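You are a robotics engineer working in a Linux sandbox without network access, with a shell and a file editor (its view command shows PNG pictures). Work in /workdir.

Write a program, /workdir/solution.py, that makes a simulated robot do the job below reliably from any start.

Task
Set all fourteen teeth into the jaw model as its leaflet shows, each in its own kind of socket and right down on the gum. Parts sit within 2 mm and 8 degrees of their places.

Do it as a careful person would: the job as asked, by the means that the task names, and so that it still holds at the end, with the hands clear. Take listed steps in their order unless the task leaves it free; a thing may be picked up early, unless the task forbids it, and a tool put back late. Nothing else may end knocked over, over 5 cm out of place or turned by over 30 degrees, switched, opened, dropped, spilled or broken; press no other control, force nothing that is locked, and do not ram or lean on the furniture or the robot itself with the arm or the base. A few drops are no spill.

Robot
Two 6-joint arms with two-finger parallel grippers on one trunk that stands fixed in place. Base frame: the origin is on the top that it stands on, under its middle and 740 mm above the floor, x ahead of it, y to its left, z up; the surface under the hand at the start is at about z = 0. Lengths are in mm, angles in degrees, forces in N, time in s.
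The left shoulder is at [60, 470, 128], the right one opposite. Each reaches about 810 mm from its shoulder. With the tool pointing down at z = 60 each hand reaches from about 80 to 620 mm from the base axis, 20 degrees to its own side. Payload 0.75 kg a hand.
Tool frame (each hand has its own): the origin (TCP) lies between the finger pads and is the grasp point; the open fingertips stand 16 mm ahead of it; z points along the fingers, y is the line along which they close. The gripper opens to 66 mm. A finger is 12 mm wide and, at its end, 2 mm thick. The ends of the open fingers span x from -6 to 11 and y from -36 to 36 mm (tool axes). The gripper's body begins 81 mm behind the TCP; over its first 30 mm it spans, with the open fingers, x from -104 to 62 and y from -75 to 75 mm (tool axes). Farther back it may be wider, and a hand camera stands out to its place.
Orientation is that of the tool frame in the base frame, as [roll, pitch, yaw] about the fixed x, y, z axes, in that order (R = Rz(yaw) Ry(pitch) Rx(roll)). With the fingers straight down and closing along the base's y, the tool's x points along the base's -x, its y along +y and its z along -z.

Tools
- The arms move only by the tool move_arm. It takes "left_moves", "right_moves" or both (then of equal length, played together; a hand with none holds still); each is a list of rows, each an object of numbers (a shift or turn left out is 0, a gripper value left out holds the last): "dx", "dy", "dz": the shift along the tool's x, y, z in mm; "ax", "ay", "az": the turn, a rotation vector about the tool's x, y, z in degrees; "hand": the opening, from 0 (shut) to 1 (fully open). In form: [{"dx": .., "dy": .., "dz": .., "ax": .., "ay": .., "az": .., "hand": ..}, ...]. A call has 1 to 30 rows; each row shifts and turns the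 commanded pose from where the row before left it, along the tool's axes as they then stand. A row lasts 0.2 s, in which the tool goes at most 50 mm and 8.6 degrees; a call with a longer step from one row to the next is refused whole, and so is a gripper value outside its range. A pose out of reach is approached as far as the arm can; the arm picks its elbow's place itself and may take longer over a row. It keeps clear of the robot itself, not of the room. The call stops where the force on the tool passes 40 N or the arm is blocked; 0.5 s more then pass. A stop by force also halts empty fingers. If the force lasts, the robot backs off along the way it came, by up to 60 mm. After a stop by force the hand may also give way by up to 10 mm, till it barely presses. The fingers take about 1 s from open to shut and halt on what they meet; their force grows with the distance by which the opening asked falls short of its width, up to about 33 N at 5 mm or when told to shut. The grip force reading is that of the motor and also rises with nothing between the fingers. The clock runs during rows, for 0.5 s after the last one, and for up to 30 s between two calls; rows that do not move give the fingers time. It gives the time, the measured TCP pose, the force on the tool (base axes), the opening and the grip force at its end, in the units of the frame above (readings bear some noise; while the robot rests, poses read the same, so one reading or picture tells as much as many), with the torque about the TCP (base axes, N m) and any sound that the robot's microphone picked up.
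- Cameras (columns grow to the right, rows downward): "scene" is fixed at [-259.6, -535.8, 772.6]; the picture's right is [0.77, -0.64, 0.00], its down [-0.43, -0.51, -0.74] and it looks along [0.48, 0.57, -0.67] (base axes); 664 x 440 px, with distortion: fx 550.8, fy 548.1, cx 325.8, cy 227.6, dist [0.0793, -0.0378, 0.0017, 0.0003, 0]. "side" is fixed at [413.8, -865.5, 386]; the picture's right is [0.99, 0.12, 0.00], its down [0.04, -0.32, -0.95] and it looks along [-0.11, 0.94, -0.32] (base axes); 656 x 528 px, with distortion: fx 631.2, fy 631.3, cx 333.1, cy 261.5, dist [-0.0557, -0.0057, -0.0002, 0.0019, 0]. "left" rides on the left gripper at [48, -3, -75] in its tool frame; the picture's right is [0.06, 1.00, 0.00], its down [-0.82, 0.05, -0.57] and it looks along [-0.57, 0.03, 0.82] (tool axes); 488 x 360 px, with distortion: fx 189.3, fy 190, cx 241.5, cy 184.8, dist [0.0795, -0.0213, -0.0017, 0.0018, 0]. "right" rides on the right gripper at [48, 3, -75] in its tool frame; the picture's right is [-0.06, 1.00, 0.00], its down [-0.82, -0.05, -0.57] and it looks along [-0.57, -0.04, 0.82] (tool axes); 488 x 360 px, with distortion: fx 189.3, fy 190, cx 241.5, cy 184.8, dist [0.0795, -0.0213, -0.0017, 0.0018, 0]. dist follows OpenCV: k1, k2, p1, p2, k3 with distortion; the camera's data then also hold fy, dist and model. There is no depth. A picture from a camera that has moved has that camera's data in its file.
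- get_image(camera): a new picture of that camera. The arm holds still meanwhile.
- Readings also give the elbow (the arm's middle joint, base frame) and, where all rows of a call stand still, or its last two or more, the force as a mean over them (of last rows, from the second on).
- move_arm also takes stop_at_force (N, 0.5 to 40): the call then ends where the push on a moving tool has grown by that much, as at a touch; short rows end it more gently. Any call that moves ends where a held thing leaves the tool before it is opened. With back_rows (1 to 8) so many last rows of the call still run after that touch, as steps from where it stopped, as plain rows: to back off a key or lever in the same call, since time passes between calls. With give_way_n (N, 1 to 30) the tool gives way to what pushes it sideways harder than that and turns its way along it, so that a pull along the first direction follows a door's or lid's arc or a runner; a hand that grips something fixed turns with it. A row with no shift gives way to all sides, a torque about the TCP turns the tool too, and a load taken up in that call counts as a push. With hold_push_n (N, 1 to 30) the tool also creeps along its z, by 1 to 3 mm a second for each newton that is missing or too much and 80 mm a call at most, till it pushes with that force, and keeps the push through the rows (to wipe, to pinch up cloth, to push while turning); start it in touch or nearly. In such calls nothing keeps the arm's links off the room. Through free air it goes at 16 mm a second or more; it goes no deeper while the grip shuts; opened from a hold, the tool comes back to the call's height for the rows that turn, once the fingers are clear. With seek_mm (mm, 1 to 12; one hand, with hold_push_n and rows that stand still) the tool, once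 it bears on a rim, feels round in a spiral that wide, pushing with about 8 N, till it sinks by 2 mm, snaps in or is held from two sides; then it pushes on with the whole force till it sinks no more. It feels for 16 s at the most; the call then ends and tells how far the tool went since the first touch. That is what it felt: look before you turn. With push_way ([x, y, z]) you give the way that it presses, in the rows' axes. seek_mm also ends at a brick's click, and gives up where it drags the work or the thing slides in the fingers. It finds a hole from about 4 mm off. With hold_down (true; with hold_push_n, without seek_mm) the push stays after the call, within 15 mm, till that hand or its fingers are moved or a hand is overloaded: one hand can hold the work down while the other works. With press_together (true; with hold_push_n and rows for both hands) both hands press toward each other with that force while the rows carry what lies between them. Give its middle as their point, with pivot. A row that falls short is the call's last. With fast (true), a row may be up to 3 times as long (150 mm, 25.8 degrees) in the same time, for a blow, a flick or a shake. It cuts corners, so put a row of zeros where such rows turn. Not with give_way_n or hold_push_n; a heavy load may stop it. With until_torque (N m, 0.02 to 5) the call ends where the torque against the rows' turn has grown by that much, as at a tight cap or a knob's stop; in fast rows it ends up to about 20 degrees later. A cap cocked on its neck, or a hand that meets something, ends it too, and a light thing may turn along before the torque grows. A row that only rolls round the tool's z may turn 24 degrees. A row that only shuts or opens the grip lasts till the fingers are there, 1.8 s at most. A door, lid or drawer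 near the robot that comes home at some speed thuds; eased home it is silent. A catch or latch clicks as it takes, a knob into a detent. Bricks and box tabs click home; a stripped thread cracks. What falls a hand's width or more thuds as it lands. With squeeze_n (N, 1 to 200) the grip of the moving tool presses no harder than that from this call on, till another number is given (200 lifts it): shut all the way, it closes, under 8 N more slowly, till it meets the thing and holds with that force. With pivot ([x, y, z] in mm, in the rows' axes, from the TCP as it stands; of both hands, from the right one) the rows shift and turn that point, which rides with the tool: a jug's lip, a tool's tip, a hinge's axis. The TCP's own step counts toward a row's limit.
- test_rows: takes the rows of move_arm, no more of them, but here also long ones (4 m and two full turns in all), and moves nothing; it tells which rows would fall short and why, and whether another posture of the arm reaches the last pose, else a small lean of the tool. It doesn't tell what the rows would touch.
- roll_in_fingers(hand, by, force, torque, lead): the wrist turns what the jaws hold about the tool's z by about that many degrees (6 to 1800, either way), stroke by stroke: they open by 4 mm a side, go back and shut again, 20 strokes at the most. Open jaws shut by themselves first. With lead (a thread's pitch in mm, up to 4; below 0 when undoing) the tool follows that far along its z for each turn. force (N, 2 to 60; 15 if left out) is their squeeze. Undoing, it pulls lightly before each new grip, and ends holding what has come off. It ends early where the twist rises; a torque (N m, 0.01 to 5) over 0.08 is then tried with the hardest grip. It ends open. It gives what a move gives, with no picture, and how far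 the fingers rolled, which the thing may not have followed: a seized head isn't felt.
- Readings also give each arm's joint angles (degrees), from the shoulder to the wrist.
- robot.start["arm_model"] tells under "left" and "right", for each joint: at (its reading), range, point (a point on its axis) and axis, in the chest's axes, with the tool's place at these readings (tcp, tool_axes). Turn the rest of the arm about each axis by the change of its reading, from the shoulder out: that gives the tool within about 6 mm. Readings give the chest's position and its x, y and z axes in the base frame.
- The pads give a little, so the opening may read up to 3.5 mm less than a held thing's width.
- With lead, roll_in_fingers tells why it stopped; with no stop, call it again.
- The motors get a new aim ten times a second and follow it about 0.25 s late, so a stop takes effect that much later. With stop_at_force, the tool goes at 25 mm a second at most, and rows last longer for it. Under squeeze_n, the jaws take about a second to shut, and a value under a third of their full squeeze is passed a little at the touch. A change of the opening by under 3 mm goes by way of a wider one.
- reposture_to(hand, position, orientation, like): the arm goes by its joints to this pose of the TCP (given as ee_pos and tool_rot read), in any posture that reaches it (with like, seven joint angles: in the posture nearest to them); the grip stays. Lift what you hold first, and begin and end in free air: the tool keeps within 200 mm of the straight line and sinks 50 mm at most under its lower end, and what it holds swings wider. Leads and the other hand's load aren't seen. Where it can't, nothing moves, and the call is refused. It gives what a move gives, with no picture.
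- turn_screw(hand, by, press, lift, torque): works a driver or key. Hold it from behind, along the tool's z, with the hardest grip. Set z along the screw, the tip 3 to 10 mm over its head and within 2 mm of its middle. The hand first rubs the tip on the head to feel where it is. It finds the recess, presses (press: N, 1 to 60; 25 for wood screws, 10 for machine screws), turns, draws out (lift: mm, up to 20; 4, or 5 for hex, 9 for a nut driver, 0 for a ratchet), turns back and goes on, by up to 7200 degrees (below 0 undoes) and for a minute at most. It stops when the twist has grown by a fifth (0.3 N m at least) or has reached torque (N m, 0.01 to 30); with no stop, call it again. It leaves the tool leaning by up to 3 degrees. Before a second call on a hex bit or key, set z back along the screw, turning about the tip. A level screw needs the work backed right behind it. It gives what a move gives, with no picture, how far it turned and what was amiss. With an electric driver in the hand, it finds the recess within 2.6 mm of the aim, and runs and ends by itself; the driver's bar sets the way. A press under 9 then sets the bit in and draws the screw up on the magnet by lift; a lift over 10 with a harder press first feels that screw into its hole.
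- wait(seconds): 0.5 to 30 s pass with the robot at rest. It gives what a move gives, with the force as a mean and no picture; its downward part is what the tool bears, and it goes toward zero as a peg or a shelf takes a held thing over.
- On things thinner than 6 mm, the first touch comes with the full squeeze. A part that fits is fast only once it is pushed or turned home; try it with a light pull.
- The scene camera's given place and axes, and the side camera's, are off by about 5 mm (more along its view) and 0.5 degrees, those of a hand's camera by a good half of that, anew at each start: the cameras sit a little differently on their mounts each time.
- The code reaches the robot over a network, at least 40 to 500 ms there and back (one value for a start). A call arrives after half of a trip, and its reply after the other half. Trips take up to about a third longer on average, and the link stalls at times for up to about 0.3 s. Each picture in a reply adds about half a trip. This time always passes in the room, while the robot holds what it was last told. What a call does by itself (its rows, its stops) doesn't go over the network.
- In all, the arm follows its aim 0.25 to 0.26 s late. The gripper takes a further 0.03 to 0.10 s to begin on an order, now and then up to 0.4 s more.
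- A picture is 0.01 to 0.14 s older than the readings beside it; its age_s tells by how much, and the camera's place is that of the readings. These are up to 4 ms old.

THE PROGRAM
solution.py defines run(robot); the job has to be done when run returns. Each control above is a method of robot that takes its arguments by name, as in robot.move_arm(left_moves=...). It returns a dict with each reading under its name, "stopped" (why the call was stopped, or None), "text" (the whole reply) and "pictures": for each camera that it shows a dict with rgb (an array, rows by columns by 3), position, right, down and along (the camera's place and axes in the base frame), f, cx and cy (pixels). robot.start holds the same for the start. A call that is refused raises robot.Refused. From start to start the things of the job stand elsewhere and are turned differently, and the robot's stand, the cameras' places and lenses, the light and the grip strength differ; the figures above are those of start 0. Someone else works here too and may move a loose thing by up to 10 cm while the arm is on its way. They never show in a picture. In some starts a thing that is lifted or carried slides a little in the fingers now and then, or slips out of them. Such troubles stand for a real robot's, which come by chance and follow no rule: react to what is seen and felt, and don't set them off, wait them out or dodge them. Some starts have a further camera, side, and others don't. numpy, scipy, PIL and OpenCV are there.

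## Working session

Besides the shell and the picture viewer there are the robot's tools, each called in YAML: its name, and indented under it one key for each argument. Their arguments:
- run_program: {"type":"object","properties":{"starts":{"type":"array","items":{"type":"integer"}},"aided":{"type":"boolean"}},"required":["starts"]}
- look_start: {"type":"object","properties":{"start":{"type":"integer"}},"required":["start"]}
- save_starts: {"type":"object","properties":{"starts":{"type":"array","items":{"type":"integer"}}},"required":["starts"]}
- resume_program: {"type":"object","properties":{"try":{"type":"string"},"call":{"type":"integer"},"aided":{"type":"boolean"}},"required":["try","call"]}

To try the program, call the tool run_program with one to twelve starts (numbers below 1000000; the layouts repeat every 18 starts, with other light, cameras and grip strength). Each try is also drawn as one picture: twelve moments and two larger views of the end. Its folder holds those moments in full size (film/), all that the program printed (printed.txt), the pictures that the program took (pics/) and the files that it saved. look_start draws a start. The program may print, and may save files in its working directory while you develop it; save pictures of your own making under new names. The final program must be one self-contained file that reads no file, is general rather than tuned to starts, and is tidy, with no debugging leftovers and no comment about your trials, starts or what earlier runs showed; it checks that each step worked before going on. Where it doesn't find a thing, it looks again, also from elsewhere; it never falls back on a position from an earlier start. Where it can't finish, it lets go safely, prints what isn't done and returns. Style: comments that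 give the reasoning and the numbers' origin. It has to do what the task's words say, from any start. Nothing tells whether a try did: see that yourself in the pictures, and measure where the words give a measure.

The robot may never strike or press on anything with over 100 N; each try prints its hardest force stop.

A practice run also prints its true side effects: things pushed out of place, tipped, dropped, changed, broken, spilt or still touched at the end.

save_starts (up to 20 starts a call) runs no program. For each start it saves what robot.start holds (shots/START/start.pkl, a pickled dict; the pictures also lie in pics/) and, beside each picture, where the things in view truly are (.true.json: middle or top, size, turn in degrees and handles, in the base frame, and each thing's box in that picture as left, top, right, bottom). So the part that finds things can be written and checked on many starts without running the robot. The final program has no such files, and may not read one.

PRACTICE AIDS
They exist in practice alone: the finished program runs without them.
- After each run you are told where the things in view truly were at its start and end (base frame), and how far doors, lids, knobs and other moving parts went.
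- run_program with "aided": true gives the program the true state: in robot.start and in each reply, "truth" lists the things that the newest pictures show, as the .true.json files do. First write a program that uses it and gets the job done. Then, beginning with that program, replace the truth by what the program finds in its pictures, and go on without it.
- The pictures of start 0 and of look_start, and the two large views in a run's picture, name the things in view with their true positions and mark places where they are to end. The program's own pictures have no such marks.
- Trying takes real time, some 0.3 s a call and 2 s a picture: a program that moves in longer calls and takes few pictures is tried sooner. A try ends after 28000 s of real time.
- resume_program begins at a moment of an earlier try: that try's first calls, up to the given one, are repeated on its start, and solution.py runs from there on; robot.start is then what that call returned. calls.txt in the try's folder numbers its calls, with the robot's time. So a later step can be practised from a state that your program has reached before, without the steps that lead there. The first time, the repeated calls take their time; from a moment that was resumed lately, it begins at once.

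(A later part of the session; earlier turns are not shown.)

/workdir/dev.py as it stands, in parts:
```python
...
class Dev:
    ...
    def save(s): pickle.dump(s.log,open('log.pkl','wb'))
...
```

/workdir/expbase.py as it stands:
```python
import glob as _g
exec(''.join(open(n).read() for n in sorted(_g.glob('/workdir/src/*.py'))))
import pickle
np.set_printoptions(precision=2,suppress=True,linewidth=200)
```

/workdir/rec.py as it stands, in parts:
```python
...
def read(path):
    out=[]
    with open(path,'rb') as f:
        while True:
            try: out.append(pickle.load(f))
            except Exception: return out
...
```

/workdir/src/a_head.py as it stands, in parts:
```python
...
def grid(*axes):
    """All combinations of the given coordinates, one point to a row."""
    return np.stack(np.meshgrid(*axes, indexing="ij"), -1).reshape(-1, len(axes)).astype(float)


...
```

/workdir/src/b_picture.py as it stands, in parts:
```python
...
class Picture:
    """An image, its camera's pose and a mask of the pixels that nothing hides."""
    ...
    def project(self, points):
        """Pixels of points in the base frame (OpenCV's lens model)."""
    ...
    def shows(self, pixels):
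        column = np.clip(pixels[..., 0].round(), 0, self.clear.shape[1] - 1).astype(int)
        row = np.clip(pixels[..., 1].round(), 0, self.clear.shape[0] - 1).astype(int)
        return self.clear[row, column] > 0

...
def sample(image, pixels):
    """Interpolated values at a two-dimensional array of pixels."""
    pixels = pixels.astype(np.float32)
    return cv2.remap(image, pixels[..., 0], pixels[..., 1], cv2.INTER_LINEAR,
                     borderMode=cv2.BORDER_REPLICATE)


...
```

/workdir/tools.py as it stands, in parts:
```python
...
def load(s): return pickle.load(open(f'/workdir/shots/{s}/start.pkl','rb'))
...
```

run_program:
  starts: [0,1,2,3,6,7,8,10,11]
  aided: true

```text
start 0: the program crashed; ended at 79 s after 48 calls; force stops 0; side effects: none; picture: runs/012_start0/film.png
truly, at the start (base frame, mm): jaw model base middle [352.0, -56.0, 19.0], turned -2.0 degrees; incisor tooth middle [275.0, -385.0, 23.0], turned -174.0 degrees; incisor tooth middle [183.0, -78.0, 23.0], turned 70.0 degrees; canine tooth middle [131.0, 108.0, 25.0], turned -34.0 degrees; premolar tooth middle [88.0, 68.0, 21.0], turned 91.0 degrees; premolar tooth middle [454.0, 171.0, 21.0], turned -8.0 degrees; molar tooth middle [117.0, 251.0, 21.0], turned 151.0 degrees; molar tooth middle [306.0, 72.0, 21.0], turned 98.0 degrees; incisor tooth middle [166.0, -168.0, 23.0], turned -110.0 degrees; incisor tooth middle [207.0, 311.0, 23.0], turned 108.0 degrees; canine tooth middle [437.0, 70.0, 25.0], turned 80.0 degrees; premolar tooth middle [376.0, -322.0, 21.0], turned -95.0 degrees; premolar tooth middle [476.0, 218.0, 21.0], turned -44.0 degrees; molar tooth middle [108.0, 17.0, 21.0], turned -162.0 degrees; molar tooth middle [418.0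, 261.0, 21.0], turned -162.0 degrees; tooth rack middle [310.0, 160.0, 11.0], turned -90.0 degrees
truly, at the end (base frame, mm): jaw model base middle [352.0, -56.0, 19.0], turned -2.0 degrees; incisor tooth middle [275.0, -385.0, 23.0], turned -174.0 degrees; incisor tooth middle [183.0, -78.0, 23.0], turned 70.0 degrees; canine tooth middle [131.0, 108.0, 25.0], turned -34.0 degrees; premolar tooth middle [88.0, 68.0, 21.0], turned 91.0 degrees; premolar tooth middle [454.0, 171.0, 21.0], turned -8.0 degrees; molar tooth middle [117.0, 251.0, 21.0], turned 151.0 degrees; molar tooth middle [306.0, 72.0, 21.0], turned 98.0 degrees; incisor tooth middle [166.0, -168.0, 23.0], turned -110.0 degrees; incisor tooth middle [207.0, 311.0, 23.0], turned 108.0 degrees; canine tooth middle [437.0, 70.0, 25.0], turned 80.0 degrees; premolar tooth middle [376.0, -322.0, 21.0], turned -95.0 degrees; premolar tooth middle [476.0, 218.0, 21.0], turned -44.0 degrees; molar tooth middle [108.0, 17.0, 21.0], turned -162.0 degrees; molar tooth middle [418.0, 261.0, 21.0], turned -162.0 degrees; cooling fan middle [245.0, -455.0, 30.0], turned 0.0 degrees
mount True
mount True
left (np.float64(0.91), 337, array([14.15, 16.48, -3.96,  0.49,  2.26,  9.93]))
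left (np.float64(0.89), 328, array([-0.59,  1.52, -2.46,  0.72,  0.24,  0.45]))
left (np.float64(0.93), 341, array([ 2.17,  0.43,  0.37, -0.19, -0.72,  0.05]))
left (np.float64(0.91), 274, array([-1.13,  1.14, -0.93,  0.26,  0.28, -0.2 ]))
left (np.float64(0.91), 307, array([ 1.69, -0.51,  0.44, -0.08, -0.27, -0.04]))
left (np.float64(0.88), 315, array([ 0.66, -0.89, -0.34, -0.36,  0.36,  0.01]))
right (np.float64(0.89), 279, array([-7.13, -2.32, -0.35,  0.91, -2.4 ,  0.3 ]))
right (np.float64(0.93), 358, array([ 1.17,  0.07, -0.17, -0.07,  0.5 , -0.15]))
right (np.float64(0.91), 310, array([ 0.6 , -0.53, -0.58, -0.31, -0.35,  0.11]))
right (np.float64(0.94), 379, array([-1.02,  0.68,  0.24,  0.05,  0.5 ,  0.16]))
right (np.float64(0.93), 343, array([-0.74,  0.51, -0.34,  0.01,  0.25,  0.16]))
right (np.float64(0.91), 366, array([ 1.23, -0.98, -0.96, -0.41, -0.38, -0.19]))
prepared 30 4.138124594 52.0 [350.84 -55.93] -2.41537942677075 [array([-1.49, -0.13,  0.11,  2.2 , -1.56, -1.63]), array([-0.51, -0.01, -0.08,  0.38,  1.48,  1.94])]
Traceback (most recent call last):
  File "solution.py", line 9, in run
    ps=job.survey(); print('surveyed',len(ps),robot.k,time.process_time()-t,job.active.reply['time_s'])
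  File "<string>", line 885, in survey
  File "<string>", line 839, in look_at
  File "<string>", line 809, in travel
  File "<string>", line 602, in follow
  File "<string>", line 585, in send
  File "<string>", line 580, in play
expbase.Trouble: the left arm stopped: stopped in row 6 (left hand): the arm was blocked (upper arm on something outside); the commanded pose is now the measured one

start 1: the program ran to its end; ended at 120 s after 69 calls; force stops 0; side effects: none; picture: runs/012_start1/film.png
truly, at the start (base frame, mm): jaw model base middle [298.0, 34.0, 19.0], turned -91.0 degrees; incisor tooth middle [176.0, -162.0, 23.0], turned 24.0 degrees; incisor tooth middle [123.0, -13.0, 23.0], turned -75.0 degrees; canine tooth middle [444.0, -38.0, 25.0], turned -20.0 degrees; premolar tooth middle [430.0, 21.0, 21.0], turned 148.0 degrees; premolar tooth middle [162.0, 87.0, 21.0], turned -146.0 degrees; molar tooth middle [431.0, 84.0, 21.0], turned 111.0 degrees; molar tooth middle [454.0, 169.0, 21.0], turned 126.0 degrees; incisor tooth middle [473.0, -169.0, 23.0], turned -31.0 degrees; incisor tooth middle [182.0, 264.0, 7.0], turned 165.0 degrees; canine tooth middle [443.0, -87.0, 25.0], turned 94.0 degrees; premolar tooth middle [142.0, -57.0, 21.0], turned 50.0 degrees; premolar tooth middle [455.0, 267.0, 21.0], turned 35.0 degrees; molar tooth middle [381.0, -310.0, 21.0], turned -121.0 degrees; molar tooth middle [117.0, 291.0, 21.0], turned -177.0 degrees; tooth rack middle [310.0, -190.0, 11.0], turned -90.0 degrees
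truly, at the end (base frame, mm): jaw model base middle [298.0, 34.0, 19.0], turned -91.0 degrees; incisor tooth middle [176.0, -162.0, 23.0], turned 24.0 degrees; incisor tooth middle [123.0, -13.0, 23.0], turned -75.0 degrees; canine tooth middle [444.0, -38.0, 25.0], turned -20.0 degrees; premolar tooth middle [430.0, 21.0, 21.0], turned 148.0 degrees; premolar tooth middle [162.0, 87.0, 21.0], turned -146.0 degrees; molar tooth middle [431.0, 84.0, 21.0], turned 111.0 degrees; molar tooth middle [454.0, 169.0, 21.0], turned 126.0 degrees; incisor tooth middle [473.0, -169.0, 23.0], turned -31.0 degrees; incisor tooth middle [182.0, 264.0, 7.0], turned 165.0 degrees; canine tooth middle [443.0, -87.0, 25.0], turned 94.0 degrees; premolar tooth middle [142.0, -57.0, 21.0], turned 50.0 degrees; premolar tooth middle [455.0, 267.0, 21.0], turned 35.0 degrees; molar tooth middle [381.0, -310.0, 21.0], turned -121.0 degrees; molar tooth middle [117.0, 291.0, 21.0], turned -177.0 degrees; cooling fan middle [245.0, -405.0, 30.0], turned 0.0 degrees
mount True
mount True
left (np.float64(0.94), 285, array([-9.21, -8.84,  0.2 ,  0.56,  0.41, -2.19]))
left (np.float64(0.93), 267, array([ 0.6 , -0.02,  0.25,  0.03, -0.29,  0.11]))
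left (np.float64(0.93), 342, array([ 0.71, -0.15,  1.03, -0.02,  0.23, -0.28]))
left (np.float64(0.94), 357, array([ 0.86,  0.35,  0.2 ,  0.31, -0.32,  0.06]))
left (np.float64(0.93), 310, array([-0.03, -2.17,  0.55, -0.73,  0.48,  0.36]))
left (np.float64(0.92), 355, array([ 0.04,  0.65, -0.3 , -0.07,  0.02,  0.07]))
right (np.float64(0.91), 312, array([-5.46, -3.92,  0.28, -1.61,  1.41, -3.18]))
right (np.float64(0.93), 365, array([ 0.73,  2.23,  0.54,  0.17, -0.4 , -0.36]))
right (np.float64(0.96), 361, array([-0.75, -1.3 , -0.31, -0.3 ,  0.03, -0.07]))
right (np.float64(0.96), 348, array([-0.38,  1.22,  0.38,  0.12, -0.04,  0.05]))
right (np.float64(0.96), 390, array([-0.  , -0.05, -0.42, -0.02, -0.06,  0.  ]))
right (np.float64(0.94), 273, array([-0.23, -0.47, -0.28,  0.09,  0.09,  0.11]))
prepared 30 4.008573487 51.5 [295.82  30.99] -91.5600982140952 [array([-0.04, -0.01,  0.29, -0.64, -0.25, -0.56]), array([ 0.62, -0.22,  0.47, -2.01,  0.38, -2.99])]
surveyed 12 55 4.726807805 92.3

start 2: the program ran to its end; ended at 111 s after 69 calls; force stops 0; side effects: none; picture: runs/012_start2/film.png
truly, at the start (base frame, mm): jaw model base middle [303.0, 10.0, 19.0], turned -90.0 degrees; incisor tooth middle [439.0, -115.0, 23.0], turned 33.0 degrees; incisor tooth middle [221.0, -211.0, 8.0], turned -69.0 degrees; canine tooth middle [158.0, 102.0, 25.0], turned 160.0 degrees; premolar tooth middle [462.0, 133.0, 21.0], turned 38.0 degrees; premolar tooth middle [360.0, 345.0, 21.0], turned -101.0 degrees; molar tooth middle [250.0, 329.0, 21.0], turned 125.0 degrees; molar tooth middle [414.0, 330.0, 21.0], turned -140.0 degrees; incisor tooth middle [377.0, -126.0, 23.0], turned 0.0 degrees; incisor tooth middle [264.0, 140.0, 23.0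], turned -3.0 degrees; canine tooth middle [185.0, -90.0, 25.0], turned 175.0 degrees; premolar tooth middle [86.0, -132.0, 21.0], turned -112.0 degrees; premolar tooth middle [319.0, 304.0, 21.0], turned 96.0 degrees; molar tooth middle [438.0, 52.0, 21.0], turned 141.0 degrees; molar tooth middle [196.0, -151.0, 21.0], turned 19.0 degrees; driver module middle [355.0, -405.0, 21.0], turned 0.0 degrees
truly, at the end (base frame, mm): jaw model base middle [303.0, 10.0, 19.0], turned -90.0 degrees; incisor tooth middle [439.0, -115.0, 23.0], turned 33.0 degrees; incisor tooth middle [221.0, -211.0, 8.0], turned -69.0 degrees; canine tooth middle [158.0, 102.0, 25.0], turned 160.0 degrees; premolar tooth middle [462.0, 133.0, 21.0], turned 38.0 degrees; premolar tooth middle [360.0, 345.0, 21.0], turned -101.0 degrees; molar tooth middle [250.0, 329.0, 21.0], turned 125.0 degrees; molar tooth middle [414.0, 330.0, 21.0], turned -140.0 degrees; incisor tooth middle [377.0, -126.0, 23.0], turned 0.0 degrees; incisor tooth middle [264.0, 140.0, 23.0], turned -3.0 degrees; canine tooth middle [185.0, -90.0, 25.0], turned 175.0 degrees; premolar tooth middle [86.0, -132.0, 21.0], turned -112.0 degrees; premolar tooth middle [319.0, 304.0, 21.0], turned 96.0 degrees; molar tooth middle [438.0, 52.0, 21.0], turned 141.0 degrees; molar tooth middle [196.0, -151.0, 21.0], turned 19.0 degrees; cooling fan middle [245.0, -405.0, 30.0], turned 0.0 degrees
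mount True
mount True
left (np.float64(0.9), 312, array([ 0.64,  7.07,  1.39, -0.83, -0.02,  1.84]))
left (np.float64(0.95), 313, array([ 1.28,  0.06, -0.01,  0.14, -0.21,  0.12]))
left (np.float64(0.95), 342, array([ 0.49,  1.24,  0.54, -0.13, -0.23,  0.02]))
left (np.float64(0.94), 295, array([-0.62, -0.4 , -0.37, -0.16,  0.26, -0.14]))
left (np.float64(0.95), 366, array([ 0.09,  0.11, -0.14,  0.04, -0.3 ,  0.15]))
left (np.float64(0.93), 341, array([-0.18, -0.18, -0.86,  0.24, -0.16, -0.34]))
right (np.float64(0.96), 389, array([ 6.83, -5.15,  1.54, -0.89, -0.2 , -3.45]))
right (np.float64(0.94), 346, array([-0.15,  0.89,  0.35,  0.28,  0.05, -0.03]))
right (np.float64(0.94), 340, array([-0.63,  0.51, -0.47, -0.08,  0.54, -0.09]))
right (np.float64(0.95), 314, array([ 1.13,  0.27, -0.8 , -0.01, -0.7 , -0.  ]))
right (np.float64(0.95), 305, array([-2.43,  0.56,  1.44,  0.09,  0.39,  0.14]))
right (np.float64(0.94), 327, array([-1.69, -1.45, -0.45, -0.21,  0.49,  0.18]))
prepared 30 3.9744975609999997 47.7 [304.73   9.06] -90.0013197188537 [array([-0.48,  0.27, -0.19,  0.94, -0.31,  1.23]), array([ 0.43,  0.06,  0.32, -0.85, -0.75, -2.81])]
surveyed 12 55 4.619765266 86.5

start 3: the program ran to its end; ended at 103 s after 69 calls; force stops 0; side effects: none; picture: runs/012_start3/film.png
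truly, at the start (base frame, mm): jaw model base middle [303.0, 10.0, 19.0], turned -90.0 degrees; incisor tooth middle [120.0, -175.0, 23.0], turned 158.0 degrees; incisor tooth middle [446.0, 14.0, 23.0], turned 20.0 degrees; canine tooth middle [255.0, -296.0, 25.0], turned -125.0 degrees; premolar tooth middle [441.0, 205.0, 21.0], turned 153.0 degrees; premolar tooth middle [107.0, 80.0, 21.0], turned -138.0 degrees; molar tooth middle [128.0, -72.0, 21.0], turned -75.0 degrees; molar tooth middle [232.0, 127.0, 13.0], turned -164.0 degrees; incisor tooth middle [446.0, -188.0, 23.0], turned -177.0 degrees; incisor tooth middle [427.0, 102.0, 23.0], turned 115.0 degrees; canine tooth middle [442.0, -50.0, 25.0], turned -126.0 degrees; premolar tooth middle [197.0, -275.0, 21.0], turned 108.0 degrees; premolar tooth middle [314.0, 357.0, 21.0], turned 137.0 degrees; molar tooth middle [311.0, -303.0, 21.0], turned 99.0 degrees; molar tooth middle [122.0, 333.0, 21.0], turned 174.0 degrees; tooth rack middle [310.0, -190.0, 11.0], turned -90.0 degrees
truly, at the end (base frame, mm): jaw model base middle [303.0, 10.0, 19.0], turned -90.0 degrees; incisor tooth middle [120.0, -175.0, 23.0], turned 158.0 degrees; incisor tooth middle [446.0, 14.0, 23.0], turned 20.0 degrees; canine tooth middle [255.0, -296.0, 25.0], turned -125.0 degrees; premolar tooth middle [441.0, 205.0, 21.0], turned 153.0 degrees; premolar tooth middle [107.0, 80.0, 21.0], turned -138.0 degrees; molar tooth middle [128.0, -72.0, 21.0], turned -75.0 degrees; molar tooth middle [232.0, 127.0, 13.0], turned -164.0 degrees; incisor tooth middle [446.0, -188.0, 23.0], turned -177.0 degrees; incisor tooth middle [427.0, 102.0, 23.0], turned 115.0 degrees; canine tooth middle [442.0, -50.0, 25.0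], turned -126.0 degrees; premolar tooth middle [197.0, -275.0, 21.0], turned 108.0 degrees; premolar tooth middle [314.0, 357.0, 21.0], turned 137.0 degrees; molar tooth middle [311.0, -303.0, 21.0], turned 99.0 degrees; molar tooth middle [122.0, 333.0, 21.0], turned 174.0 degrees; cooling fan middle [245.0, -405.0, 30.0], turned 0.0 degrees
mount True
mount True
left (np.float64(0.94), 274, array([  6.3 , -10.36,   0.85,  -3.75,  -1.64,  -0.82]))
left (np.float64(0.94), 371, array([ 1.18, -1.38,  0.93,  0.28, -0.72, -0.01]))
left (np.float64(0.93), 312, array([ 0.35, -0.32, -0.25,  0.02,  0.01, -0.1 ]))
left (np.float64(0.94), 295, array([ 0.2 ,  0.34,  0.29,  0.01,  0.05, -0.1 ]))
left (np.float64(0.94), 358, array([ 0.31,  0.19, -0.42, -0.01,  0.01,  0.21]))
left (np.float64(0.94), 348, array([-0.45,  0.35, -0.14,  0.  , -0.11,  0.04]))
right (np.float64(0.94), 316, array([ 17.01, -12.3 ,  -2.66,  -1.27,  -0.52,  -0.63]))
right (np.float64(0.94), 317, array([-0.74,  1.82, -0.36,  0.69,  0.16, -0.24]))
right (np.float64(0.94), 350, array([-0.97,  0.01,  0.41,  0.09, -0.24,  0.15]))
right (np.float64(0.95), 327, array([-0.36,  0.69, -0.36,  0.18,  0.15, -0.02]))
right (np.float64(0.95), 307, array([ 0.4 , -0.57, -0.  , -0.17, -0.75,  0.38]))
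right (np.float64(0.96), 388, array([ 0.73, -0.3 , -0.54,  0.04, -0.22,  0.05]))
prepared 30 4.195280476 47.1 [303.68  12.13] -90.44434571783701 [array([-1.67,  0.16, -0.12,  4.19, -0.44, -2.35]), array([ 1.15,  0.  , -0.23, -1.07, -1.18,  2.08])]
surveyed 12 55 4.843503986 78.7

start 6: the program ran to its end; ended at 101 s after 69 calls; force stops 0; side effects: none; picture: runs/012_start6/film.png
truly, at the start (base frame, mm): jaw model base middle [321.0, 10.0, 19.0], turned -91.0 degrees; incisor tooth middle [249.0, -295.0, 23.0], turned -62.0 degrees; incisor tooth middle [301.0, -320.0, 23.0], turned 55.0 degrees; canine tooth middle [458.0, 90.0, 25.0], turned -2.0 degrees; premolar tooth middle [124.0, -6.0, 21.0], turned -102.0 degrees; premolar tooth middle [182.0, 3.0, 21.0], turned -86.0 degrees; molar tooth middle [480.0, 282.0, 21.0], turned -59.0 degrees; molar tooth middle [286.0, 371.0, 21.0], turned -171.0 degrees; incisor tooth middle [296.0, -122.0, 23.0], turned 75.0 degrees; incisor tooth middle [485.0, 24.0, 23.0], turned 61.0 degrees; canine tooth middle [166.0, -191.0, 25.0], turned -140.0 degrees; premolar tooth middle [170.0, -54.0, 21.0], turned 11.0 degrees; premolar tooth middle [128.0, 227.0, 21.0], turned 89.0 degrees; molar tooth middle [154.0, -107.0, 21.0], turned -123.0 degrees; molar tooth middle [468.0, 144.0, 21.0], turned 37.0 degrees; tooth rack middle [310.0, -190.0, 11.0], turned -90.0 degrees
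truly, at the end (base frame, mm): jaw model base middle [321.0, 10.0, 19.0], turned -91.0 degrees; incisor tooth middle [249.0, -295.0, 23.0], turned -62.0 degrees; incisor tooth middle [301.0, -320.0, 23.0], turned 55.0 degrees; canine tooth middle [458.0, 90.0, 25.0], turned -2.0 degrees; premolar tooth middle [124.0, -6.0, 21.0], turned -102.0 degrees; premolar tooth middle [182.0, 3.0, 21.0], turned -86.0 degrees; molar tooth middle [480.0, 282.0, 21.0], turned -59.0 degrees; molar tooth middle [286.0, 371.0, 21.0], turned -171.0 degrees; incisor tooth middle [296.0, -122.0, 23.0], turned 75.0 degrees; incisor tooth middle [485.0, 24.0, 23.0], turned 61.0 degrees; canine tooth middle [166.0, -191.0, 25.0], turned -140.0 degrees; premolar tooth middle [170.0, -54.0, 21.0], turned 11.0 degrees; premolar tooth middle [128.0, 227.0, 21.0], turned 89.0 degrees; molar tooth middle [154.0, -107.0, 21.0], turned -123.0 degrees; molar tooth middle [468.0, 144.0, 21.0], turned 37.0 degrees; cooling fan middle [245.0, -405.0, 30.0], turned 0.0 degrees
mount True
mount True
left (np.float64(0.89), 300, array([21.05, -4.33,  3.56, -0.98, -3.3 , -0.36]))
left (np.float64(0.92), 293, array([ 0.51,  0.31,  0.33, -0.14,  0.27, -0.09]))
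left (np.float64(0.94), 351, array([ 0.47,  0.05,  0.21, -0.23, -0.55, -0.03]))
left (np.float64(0.94), 333, array([-0.03,  0.51, -0.56, -0.04, -0.24,  0.08]))
left (np.float64(0.95), 360, array([ 0.64, -0.48, -0.38,  0.05, -0.15, -0.22]))
left (np.float64(0.91), 339, array([-0.23,  0.04,  0.35, -0.13, -0.06,  0.04]))
right (np.float64(0.96), 330, array([ 3.41, -9.15,  4.05, -3.74,  1.33, -5.24]))
right (np.float64(0.96), 322, array([-0.11,  1.53,  0.21,  0.01,  0.17, -0.12]))
right (np.float64(0.95), 323, array([-1.19, -0.96,  0.07, -0.21,  0.56, -0.05]))
right (np.float64(0.96), 357, array([-0.09,  0.88,  0.65,  0.32, -0.06, -0.02]))
right (np.float64(0.95), 328, array([-0.06,  0.13,  0.23,  0.39,  0.12,  0.16]))
right (np.float64(0.95), 334, array([ 0.3 ,  0.18, -0.29, -0.01,  0.07,  0.08]))
prepared 30 3.9288291240000004 45.9 [317.39  10.71] -90.76795371755328 [array([-0.74,  0.29, -0.03,  2.77,  1.96, -0.56]), array([ 1.99,  0.27, -0.33, -3.4 , -0.24, -3.14])]
surveyed 12 55 4.638575168999999 79.0

start 7: the program ran to its end; ended at 116 s after 69 calls; force stops 0; side effects: none; picture: runs/012_start7/film.png
truly, at the start (base frame, mm): jaw model base middle [303.0, 110.0, 19.0], turned -90.0 degrees; incisor tooth middle [478.0, 27.0, 23.0], turned -78.0 degrees; incisor tooth middle [136.0, -74.0, 23.0], turned -161.0 degrees; canine tooth middle [107.0, -17.0, 25.0], turned -46.0 degrees; premolar tooth middle [89.0, 227.0, 21.0], turned -51.0 degrees; premolar tooth middle [286.0, 407.0, 21.0], turned -123.0 degrees; molar tooth middle [415.0, 247.0, 21.0], turned 137.0 degrees; molar tooth middle [141.0, 205.0, 21.0], turned 62.0 degrees; incisor tooth middle [464.0, -124.0, 23.0], turned -114.0 degrees; incisor tooth middle [448.0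, 173.0, 23.0], turned 49.0 degrees; canine tooth middle [445.0, -67.0, 25.0], turned 63.0 degrees; premolar tooth middle [256.0, -241.0, 21.0], turned -117.0 degrees; premolar tooth middle [462.0, 105.0, 21.0], turned -133.0 degrees; molar tooth middle [467.0, -22.0, 21.0], turned 108.0 degrees; molar tooth middle [148.0, 58.0, 21.0], turned -53.0 degrees; tooth rack middle [310.0, -90.0, 11.0], turned -90.0 degrees
truly, at the end (base frame, mm): jaw model base middle [303.0, 110.0, 19.0], turned -90.0 degrees; incisor tooth middle [478.0, 27.0, 23.0], turned -78.0 degrees; incisor tooth middle [136.0, -74.0, 23.0], turned -161.0 degrees; canine tooth middle [107.0, -17.0, 25.0], turned -46.0 degrees; premolar tooth middle [89.0, 227.0, 21.0], turned -51.0 degrees; premolar tooth middle [286.0, 407.0, 21.0], turned -123.0 degrees; molar tooth middle [415.0, 247.0, 21.0], turned 137.0 degrees; molar tooth middle [141.0, 205.0, 21.0], turned 62.0 degrees; incisor tooth middle [464.0, -124.0, 23.0], turned -114.0 degrees; incisor tooth middle [448.0, 173.0, 23.0], turned 49.0 degrees; canine tooth middle [445.0, -67.0, 25.0], turned 63.0 degrees; premolar tooth middle [256.0, -241.0, 21.0], turned -117.0 degrees; premolar tooth middle [462.0, 105.0, 21.0], turned -133.0 degrees; molar tooth middle [467.0, -22.0, 21.0], turned 108.0 degrees; molar tooth middle [148.0, 58.0, 21.0], turned -53.0 degrees; lamp bar middle [225.0, -435.0, 5.0], turned -88.0 degrees
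mount True
mount True
left (np.float64(0.88), 275, array([-10.23,   0.92,  -9.62,   1.01,   4.51,   0.17]))
left (np.float64(0.92), 320, array([ 4.02,  4.24, -1.17,  1.7 , -0.36,  0.18]))
left (np.float64(0.92), 335, array([ 1.5 , -0.72,  0.13, -0.01, -0.51, -0.03]))
left (np.float64(0.91), 305, array([-0.96,  1.25, -0.73,  0.34,  0.28,  0.01]))
left (np.float64(0.92), 331, array([-0.56, -0.38, -0.55,  0.27,  0.48, -0.19]))
left (np.float64(0.89), 300, array([-0.55,  0.9 ,  0.67, -0.02,  0.16, -0.14]))
right (np.float64(0.96), 388, array([  8.3 ,  16.74, -15.38,   2.02,  -4.68,   3.  ]))
right (np.float64(0.93), 341, array([-0.28,  0.29, -0.27,  0.02, -0.2 ,  0.24]))
right (np.float64(0.94), 369, array([ 0.59,  0.21, -1.65, -0.21, -0.48, -0.24]))
right (np.float64(0.91), 330, array([ 0.32,  1.24, -0.43, -0.06,  0.15, -0.22]))
right (np.float64(0.93), 344, array([-0.48,  0.48, -0.15, -0.08, -0.13,  0.05]))
right (np.float64(0.95), 344, array([ 0.18,  1.11, -0.27,  0.21, -0.18, -0.14]))
prepared 30 3.9419447610000002 52.6 [311.68 111.34] -89.34482243050377 [array([ 2.7 , -0.62,  0.47, -5.76, -1.27,  5.21]), array([-1.31, -0.51,  0.14,  4.44, -2.15, -1.43])]
surveyed 12 55 4.602633378 89.7

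start 8: the program ran to its end; ended at 112 s after 69 calls; force stops 0; side effects: none; picture: runs/012_start8/film.png
truly, at the start (base frame, mm): jaw model base middle [310.0, 24.0, 19.0], turned -89.0 degrees; incisor tooth middle [467.0, -141.0, 23.0], turned 131.0 degrees; incisor tooth middle [241.0, -306.0, 23.0], turned -78.0 degrees; canine tooth middle [59.0, -136.0, 25.0], turned 25.0 degrees; premolar tooth middle [453.0, -58.0, 21.0], turned -65.0 degrees; premolar tooth middle [448.0, 114.0, 21.0], turned 27.0 degrees; molar tooth middle [127.0, 187.0, 21.0], turned -82.0 degrees; molar tooth middle [85.0, 133.0, 21.0], turned 92.0 degrees; incisor tooth middle [131.0, -172.0, 23.0], turned 131.0 degrees; incisor tooth middle [365.0, 347.0, 23.0], turned 53.0 degrees; canine tooth middle [171.0, -78.0, 25.0], turned 179.0 degrees; premolar tooth middle [237.0, -166.0, 21.0], turned -65.0 degrees; premolar tooth middle [465.0, 62.0, 21.0], turned -148.0 degrees; molar tooth middle [167.0, 128.0, 21.0], turned -148.0 degrees; molar tooth middle [483.0, 328.0, 21.0], turned 71.0 degrees; tooth rack middle [321.0, -194.0, 11.0], turned -67.0 degrees
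truly, at the end (base frame, mm): jaw model base middle [310.0, 24.0, 19.0], turned -89.0 degrees; incisor tooth middle [467.0, -141.0, 23.0], turned 131.0 degrees; incisor tooth middle [241.0, -306.0, 23.0], turned -78.0 degrees; canine tooth middle [59.0, -136.0, 25.0], turned 25.0 degrees; premolar tooth middle [453.0, -58.0, 21.0], turned -65.0 degrees; premolar tooth middle [448.0, 114.0, 21.0], turned 27.0 degrees; molar tooth middle [127.0, 187.0, 21.0], turned -82.0 degrees; molar tooth middle [85.0, 133.0, 21.0], turned 92.0 degrees; incisor tooth middle [131.0, -172.0, 23.0], turned 131.0 degrees; incisor tooth middle [365.0, 347.0, 23.0], turned 53.0 degrees; canine tooth middle [171.0, -78.0, 25.0], turned 179.0 degrees; premolar tooth middle [237.0, -166.0, 21.0], turned -65.0 degrees; premolar tooth middle [465.0, 62.0, 21.0], turned -148.0 degrees; molar tooth middle [167.0, 128.0, 21.0], turned -148.0 degrees; molar tooth middle [483.0, 328.0, 21.0], turned 71.0 degrees; cooling fan middle [245.0, -405.0, 30.0], turned 0.0 degrees
mount True
mount True
left (np.float64(0.91), 256, array([-10.2 ,   9.34,  -0.78,   0.24,   0.79,  -6.52]))
left (np.float64(0.94), 350, array([ 0.88, -0.11,  0.37, -0.24,  0.51,  0.07]))
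left (np.float64(0.91), 308, array([ 0.13,  0.78,  0.33, -0.02,  0.25,  0.11]))
left (np.float64(0.92), 326, array([ 0.36, -0.03,  0.24,  0.07, -0.13, -0.03]))
left (np.float64(0.92), 329, array([-0.3 , -0.28,  1.13, -0.06,  0.32, -0.09]))
left (np.float64(0.91), 351, array([ 0.65, -1.11, -0.36, -0.16, -0.13, -0.36]))
right (np.float64(0.97), 261, array([ 7.88, -3.32, -0.42, -1.5 , -1.13,  1.77]))
right (np.float64(0.93), 358, array([-1.06, -0.68, -0.89, -0.  ,  0.14,  0.05]))
right (np.float64(0.93), 311, array([-0.  ,  0.84,  0.63,  0.16,  0.25, -0.03]))
right (np.float64(0.95), 356, array([-0.14,  2.58,  0.12,  0.36,  0.08, -0.14]))
right (np.float64(0.91), 285, array([ 0.67, -1.05, -1.13,  0.03, -0.1 , -0.21]))
right (np.float64(0.94), 364, array([ 0.42, -0.41, -0.26,  0.07, -0.  ,  0.15]))
prepared 30 4.1080951510000006 49.8 [314.04  23.64] -88.36810218577838 [array([ 0.18,  0.01, -0.11, -0.65, -0.52, -1.95]), array([ 0.55, -0.22,  0.13, -0.95, -1.84,  1.75])]
surveyed 12 55 4.75284084 86.0

start 10: the program ran to its end; ended at 98 s after 69 calls; force stops 0; side effects: none; picture: runs/012_start10/film.png
truly, at the start (base frame, mm): jaw model base middle [305.0, 17.0, 19.0], turned -96.0 degrees; incisor tooth middle [460.0, -40.0, 7.0], turned 99.0 degrees; incisor tooth middle [166.0, -247.0, 23.0], turned -73.0 degrees; canine tooth middle [268.0, -285.0, 25.0], turned -8.0 degrees; premolar tooth middle [282.0, 339.0, 21.0], turned -34.0 degrees; premolar tooth middle [442.0, 345.0, 21.0], turned 71.0 degrees; molar tooth middle [452.0, 218.0, 21.0], turned 113.0 degrees; molar tooth middle [336.0, 341.0, 21.0], turned 44.0 degrees; incisor tooth middle [164.0, 107.0, 23.0], turned -124.0 degrees; incisor tooth middle [447.0, 268.0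, 23.0], turned 74.0 degrees; canine tooth middle [123.0, -22.0, 25.0], turned 47.0 degrees; premolar tooth middle [102.0, -200.0, 21.0], turned 44.0 degrees; premolar tooth middle [467.0, 148.0, 21.0], turned 41.0 degrees; molar tooth middle [451.0, -94.0, 13.0], turned -159.0 degrees; molar tooth middle [463.0, 41.0, 21.0], turned 12.0 degrees; tooth rack middle [310.0, 210.0, 11.0], turned -90.0 degrees
truly, at the end (base frame, mm): jaw model base middle [305.0, 17.0, 19.0], turned -96.0 degrees; incisor tooth middle [460.0, -40.0, 7.0], turned 99.0 degrees; incisor tooth middle [166.0, -247.0, 23.0], turned -73.0 degrees; canine tooth middle [268.0, -285.0, 25.0], turned -8.0 degrees; premolar tooth middle [282.0, 339.0, 21.0], turned -34.0 degrees; premolar tooth middle [442.0, 345.0, 21.0], turned 71.0 degrees; molar tooth middle [452.0, 218.0, 21.0], turned 113.0 degrees; molar tooth middle [336.0, 341.0, 21.0], turned 44.0 degrees; incisor tooth middle [164.0, 107.0, 23.0], turned -124.0 degrees; incisor tooth middle [447.0, 268.0, 23.0], turned 74.0 degrees; canine tooth middle [123.0, -22.0, 25.0], turned 47.0 degrees; premolar tooth middle [102.0, -200.0, 21.0], turned 44.0 degrees; premolar tooth middle [467.0, 148.0, 21.0], turned 41.0 degrees; molar tooth middle [451.0, -94.0, 13.0], turned -159.0 degrees; molar tooth middle [463.0, 41.0, 21.0], turned 12.0 degrees; cooling fan middle [245.0, -405.0, 30.0], turned 0.0 degrees
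mount True
mount True
left (np.float64(0.95), 274, array([-7.54,  3.29, -2.84,  0.96, -0.53,  2.45]))
left (np.float64(0.96), 319, array([ 0.  , -0.46,  0.09,  0.06,  0.28, -0.19]))
left (np.float64(0.94), 312, array([ 1.24,  0.72,  0.61, -0.86, -0.43, -0.2 ]))
left (np.float64(0.96), 383, array([-0.26, -0.06,  0.06,  0.11,  0.27, -0.05]))
left (np.float64(0.95), 352, array([-0.05, -0.02,  0.59,  0.03,  0.07,  0.03]))
left (np.float64(0.92), 311, array([-0.05,  0.25,  0.04,  0.15, -0.03, -0.03]))
right (np.float64(0.9), 323, array([-6.45,  6.  , -1.76,  0.63,  0.97, -1.51]))
right (np.float64(0.88), 300, array([-1.17, -0.02,  1.68, -0.79, -0.16,  0.37]))
right (np.float64(0.89), 313, array([-2.41,  1.87,  2.08,  0.26,  0.05, -0.12]))
right (np.float64(0.94), 328, array([ 0.04,  0.89,  1.04,  0.34, -0.19, -0.02]))
right (np.float64(0.94), 372, array([-0.25, -0.64, -0.97,  0.08, -0.22,  0.14]))
right (np.float64(0.97), 375, array([-0.37,  0.17,  0.13,  0.03,  0.13, -0.05]))
prepared 30 4.077927222 43.8 [301.6  15.3] -95.82783534946391 [array([ 0.12, -0.25,  0.  , -0.64,  1.13,  2.25]), array([ 0.09, -0.29,  0.43,  0.09,  1.1 , -0.66])]
surveyed 12 55 4.7969092 75.6

start 11: the program ran to its end; ended at 110 s after 67 calls; force stops 0; side effects: none; picture: runs/012_start11/film.png
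truly, at the start (base frame, mm): jaw model base middle [273.0, 4.0, 19.0], turned -88.0 degrees; incisor tooth middle [145.0, -112.0, 23.0], turned -101.0 degrees; incisor tooth middle [114.0, -31.0, 23.0], turned -63.0 degrees; canine tooth middle [457.0, -144.0, 25.0], turned 39.0 degrees; premolar tooth middle [211.0, 345.0, 21.0], turned 178.0 degrees; premolar tooth middle [582.0, 240.0, 21.0], turned -22.0 degrees; molar tooth middle [433.0, -28.0, 21.0], turned 157.0 degrees; molar tooth middle [67.0, 127.0, 21.0], turned -152.0 degrees; incisor tooth middle [281.0, -276.0, 23.0], turned -41.0 degrees; incisor tooth middle [172.0, 148.0, 23.0], turned 81.0 degrees; canine tooth middle [477.0, 43.0, 25.0], turned 152.0 degrees; premolar tooth middle [232.0, -307.0, 21.0], turned 62.0 degrees; premolar tooth middle [451.0, 131.0, 21.0], turned -21.0 degrees; molar tooth middle [171.0, -279.0, 21.0], turned -69.0 degrees; molar tooth middle [379.0, 338.0, 21.0], turned -55.0 degrees; tooth rack middle [310.0, 210.0, 11.0], turned -90.0 degrees
truly, at the end (base frame, mm): jaw model base middle [273.0, 4.0, 19.0], turned -88.0 degrees; incisor tooth middle [145.0, -112.0, 23.0], turned -101.0 degrees; incisor tooth middle [114.0, -31.0, 23.0], turned -63.0 degrees; canine tooth middle [457.0, -144.0, 25.0], turned 39.0 degrees; premolar tooth middle [211.0, 345.0, 21.0], turned 178.0 degrees; premolar tooth middle [582.0, 240.0, 21.0], turned -22.0 degrees; molar tooth middle [433.0, -28.0, 21.0], turned 157.0 degrees; molar tooth middle [67.0, 127.0, 21.0], turned -152.0 degrees; incisor tooth middle [281.0, -276.0, 23.0], turned -41.0 degrees; incisor tooth middle [172.0, 148.0, 23.0], turned 81.0 degrees; canine tooth middle [477.0, 43.0, 25.0], turned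 152.0 degrees; premolar tooth middle [232.0, -307.0, 21.0], turned 62.0 degrees; premolar tooth middle [451.0, 131.0, 21.0], turned -21.0 degrees; molar tooth middle [171.0, -279.0, 21.0], turned -69.0 degrees; molar tooth middle [379.0, 338.0, 21.0], turned -55.0 degrees; cooling fan middle [245.0, -405.0, 30.0], turned 0.0 degrees
mount True
mount True
left (np.float64(0.92), 286, array([-6.23, -6.41, -0.71,  0.91, -1.67, -3.4 ]))
left (np.float64(0.95), 382, array([ 0.45,  0.07,  0.18,  0.06, -0.36,  0.2 ]))
left (np.float64(0.94), 327, array([-0.35,  0.63, -0.4 ,  0.13,  0.13,  0.12]))
left (np.float64(0.94), 344, array([ 0.14,  1.41,  0.15,  0.31,  0.15, -0.06]))
left (np.float64(0.96), 323, array([ 0.64,  1.62,  0.45, -0.23, -0.28,  0.27]))
left (np.float64(0.97), 311, array([-0.01, -0.01, -0.4 , -0.3 , -0.39, -0.16]))
right (np.float64(0.96), 390, array([-2.17, 17.89, -1.12,  3.39, -0.64,  1.6 ]))
right (np.float64(0.92), 371, array([ 0.19, -0.2 , -0.42, -0.2 , -0.13,  0.11]))
right (np.float64(0.89), 327, array([-0.46,  0.11, -0.24,  0.1 , -0.19,  0.08]))
right (np.float64(0.87), 303, array([-0.57, -0.09,  0.34, -0.37, -0.06, -0.06]))
right (np.float64(0.93), 377, array([-0.05,  0.39, -0.3 ,  0.1 ,  0.08, -0.04]))
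right (np.float64(0.96), 355, array([ 0.47,  0.14,  1.25,  0.03, -0.16, -0.08]))
prepared 30 4.098897076 49.6 [268.93   7.43] -87.50839466365436 [array([ 0.48, -0.36,  0.39, -0.19,  1.85,  0.7 ]), array([-0.81, -0.38,  0.12,  3.16,  0.96,  0.27])]
surveyed 12 55 4.748314995 86.0
```

```bash
cd /workdir; python3 - <<'E'
import sys; sys.path.insert(0,'/workdir')
from expbase import *
import rec,glob
L=rec.read('runs/012_start0/rec.pkl')
for n,k,r in L[-5:]:
    if n=='move_arm': print(r['left_ee_pos'],r['left_joint angles'],r['left_elbow'],r['left_force'],r['stopped'])
for f in glob.glob('runs/012*/rec.pkl'):
    L=rec.read(f); E=np.array([r['left_elbow'] for n,k,r in L if n=='move_arm']); R=np.array([r['right_elbow'] for n,k,r in L if n=='move_arm']); print(f,E[E[:,1].argmax()],E[:,0].min(),R[R[:,1].argmin()],R[:,0].min())
E
```

```text
[299.9, 123.7, 174.0] [54.5, 13.6, 0.0, 82.6, 1.6, 85.4, -45.4] [134.0, 365.9, 405.9] [-4.9, 6.9, -3.2] None
[119.4, 122.3, 175.0] [79.4, 0.8, 0.0, 99.3, 1.6, 81.7, -60.4] [71.8, 408.2, 427.0] [1.9, -8.0, 2.2] None
[160.9, 260.2, 175.0] [62.7, -21.5, 0.0, 122.0, 1.8, 81.8, -78.0] [34.8, 518.9, 428.9] [-0.9, 1.4, -2.8] stopped in row 6 (left hand): the arm was blocked (upper arm on something outside); the commanded pose is now the measured one
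runs/012_start10/rec.pkl [ 23.1 537.  424. ] -73.0 [  28.1 -541.   424. ] -74.0
runs/012_start6/rec.pkl [ 22.  538.1 423.9] -74.8 [  23.  -532.9  424.9] -72.0
runs/012_start2/rec.pkl [ 21.9 537.  423.9] -76.1 [  24.9 -532.   425.1] -75.0
runs/012_start7/rec.pkl [ 28.1 535.8 424.9] -74.1 [  25.2 -538.1  423.9] -72.0
runs/012_start3/rec.pkl [ 21. 536. 424.] -75.9 [  19.9 -540.9  423.2] -72.0
runs/012_start11/rec.pkl [ 24.  536.  425.1] -72.9 [  23.  -541.9  423. ] -69.9
runs/012_start1/rec.pkl [ 23.  536.9 424.2] -80.0 [  27.  -541.   424.1] -72.9
runs/012_start0/rec.pkl [ 34.8 518.9 428.9] -77.0 [  21.1 -545.   422. ] -70.9
runs/012_start8/rec.pkl [ 23.1 537.9 423.9] -77.1 [  26.9 -531.1  426. ] -73.1
```

View /workdir/runs/012_start0/film.png

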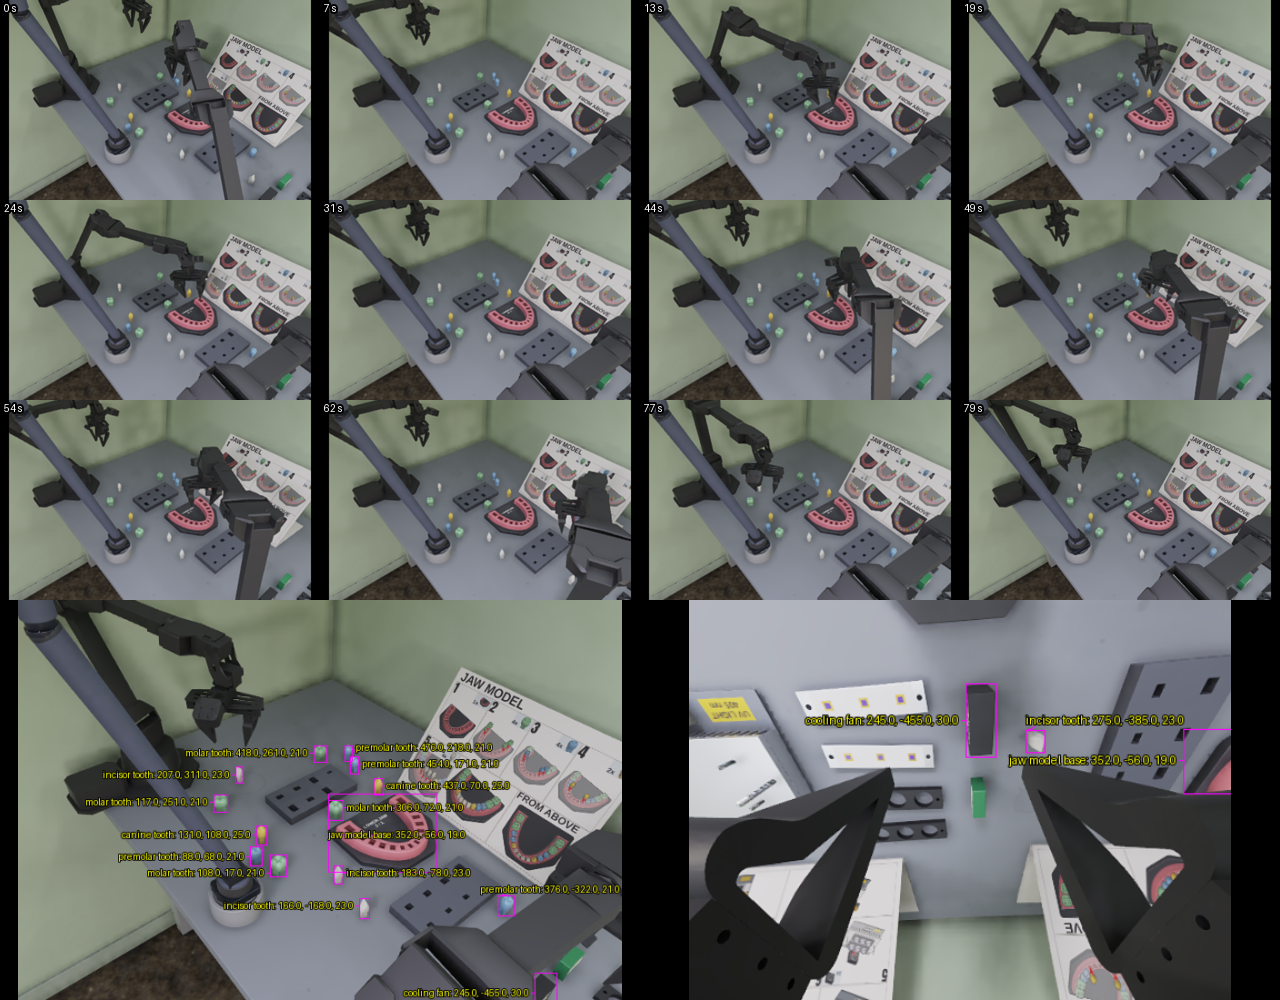

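```bash
cd /workdir; cat > data.py <<'E'
import sys; sys.path.insert(0,'/workdir')
from expbase import *
import glob,tools
def pic(d):
    if d is None: return None
    p=Picture.__new__(Picture); p.__dict__.update(d); p.rgb=p.rgb.astype(np.float32); p.clear=p.clear.copy(); return p
def sets(pat='01[23]'):
    for f in sorted(glob.glob(f'/workdir/runs/{pat}*/data.pkl')):
        D=pickle.load(open(f,'rb')); D['survey']=[pic(d) for d in D['survey']]; D['close']=[(t,pic(d)) for t,d in D['close']]; D['name']=f.split('/')[-2]; yield D
E
python3 - <<'E'
from data import *
ims=[]
for D in list(sets())[:6]:
    xs,ys=np.arange(760,-60,-1.5),np.arange(660,-560,-1.5); P=grid(xs,ys,[0]).reshape(len(xs),len(ys),3)
    S=[]
    for p in D['survey']:
        u=p.project(P); v=sample(p.rgb,u); d=P-p.camera[:3,3]; ok=p.shows(u)&(np.hypot(d[...,0],d[...,1])<380)&(d@p.camera[:3,2]>50); v[~ok]=np.nan; S.append(v)
    im=np.nan_to_num(np.nanmedian(S,0)).astype(np.uint8)
    for x in range(0,760,100): im[int((760-x)/1.5),::8]=255
    for y in range(-500,660,100): im[::8,int((660-y)/1.5)]=255
    cv2.putText(im,D['name'],(5,15),0,.5,(255,255,0)); ims.append(im)
tools.save('a',tools.grid(ims,2))
E
```

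```text
<stdin>:8: RuntimeWarning: All-NaN slice encountered
```

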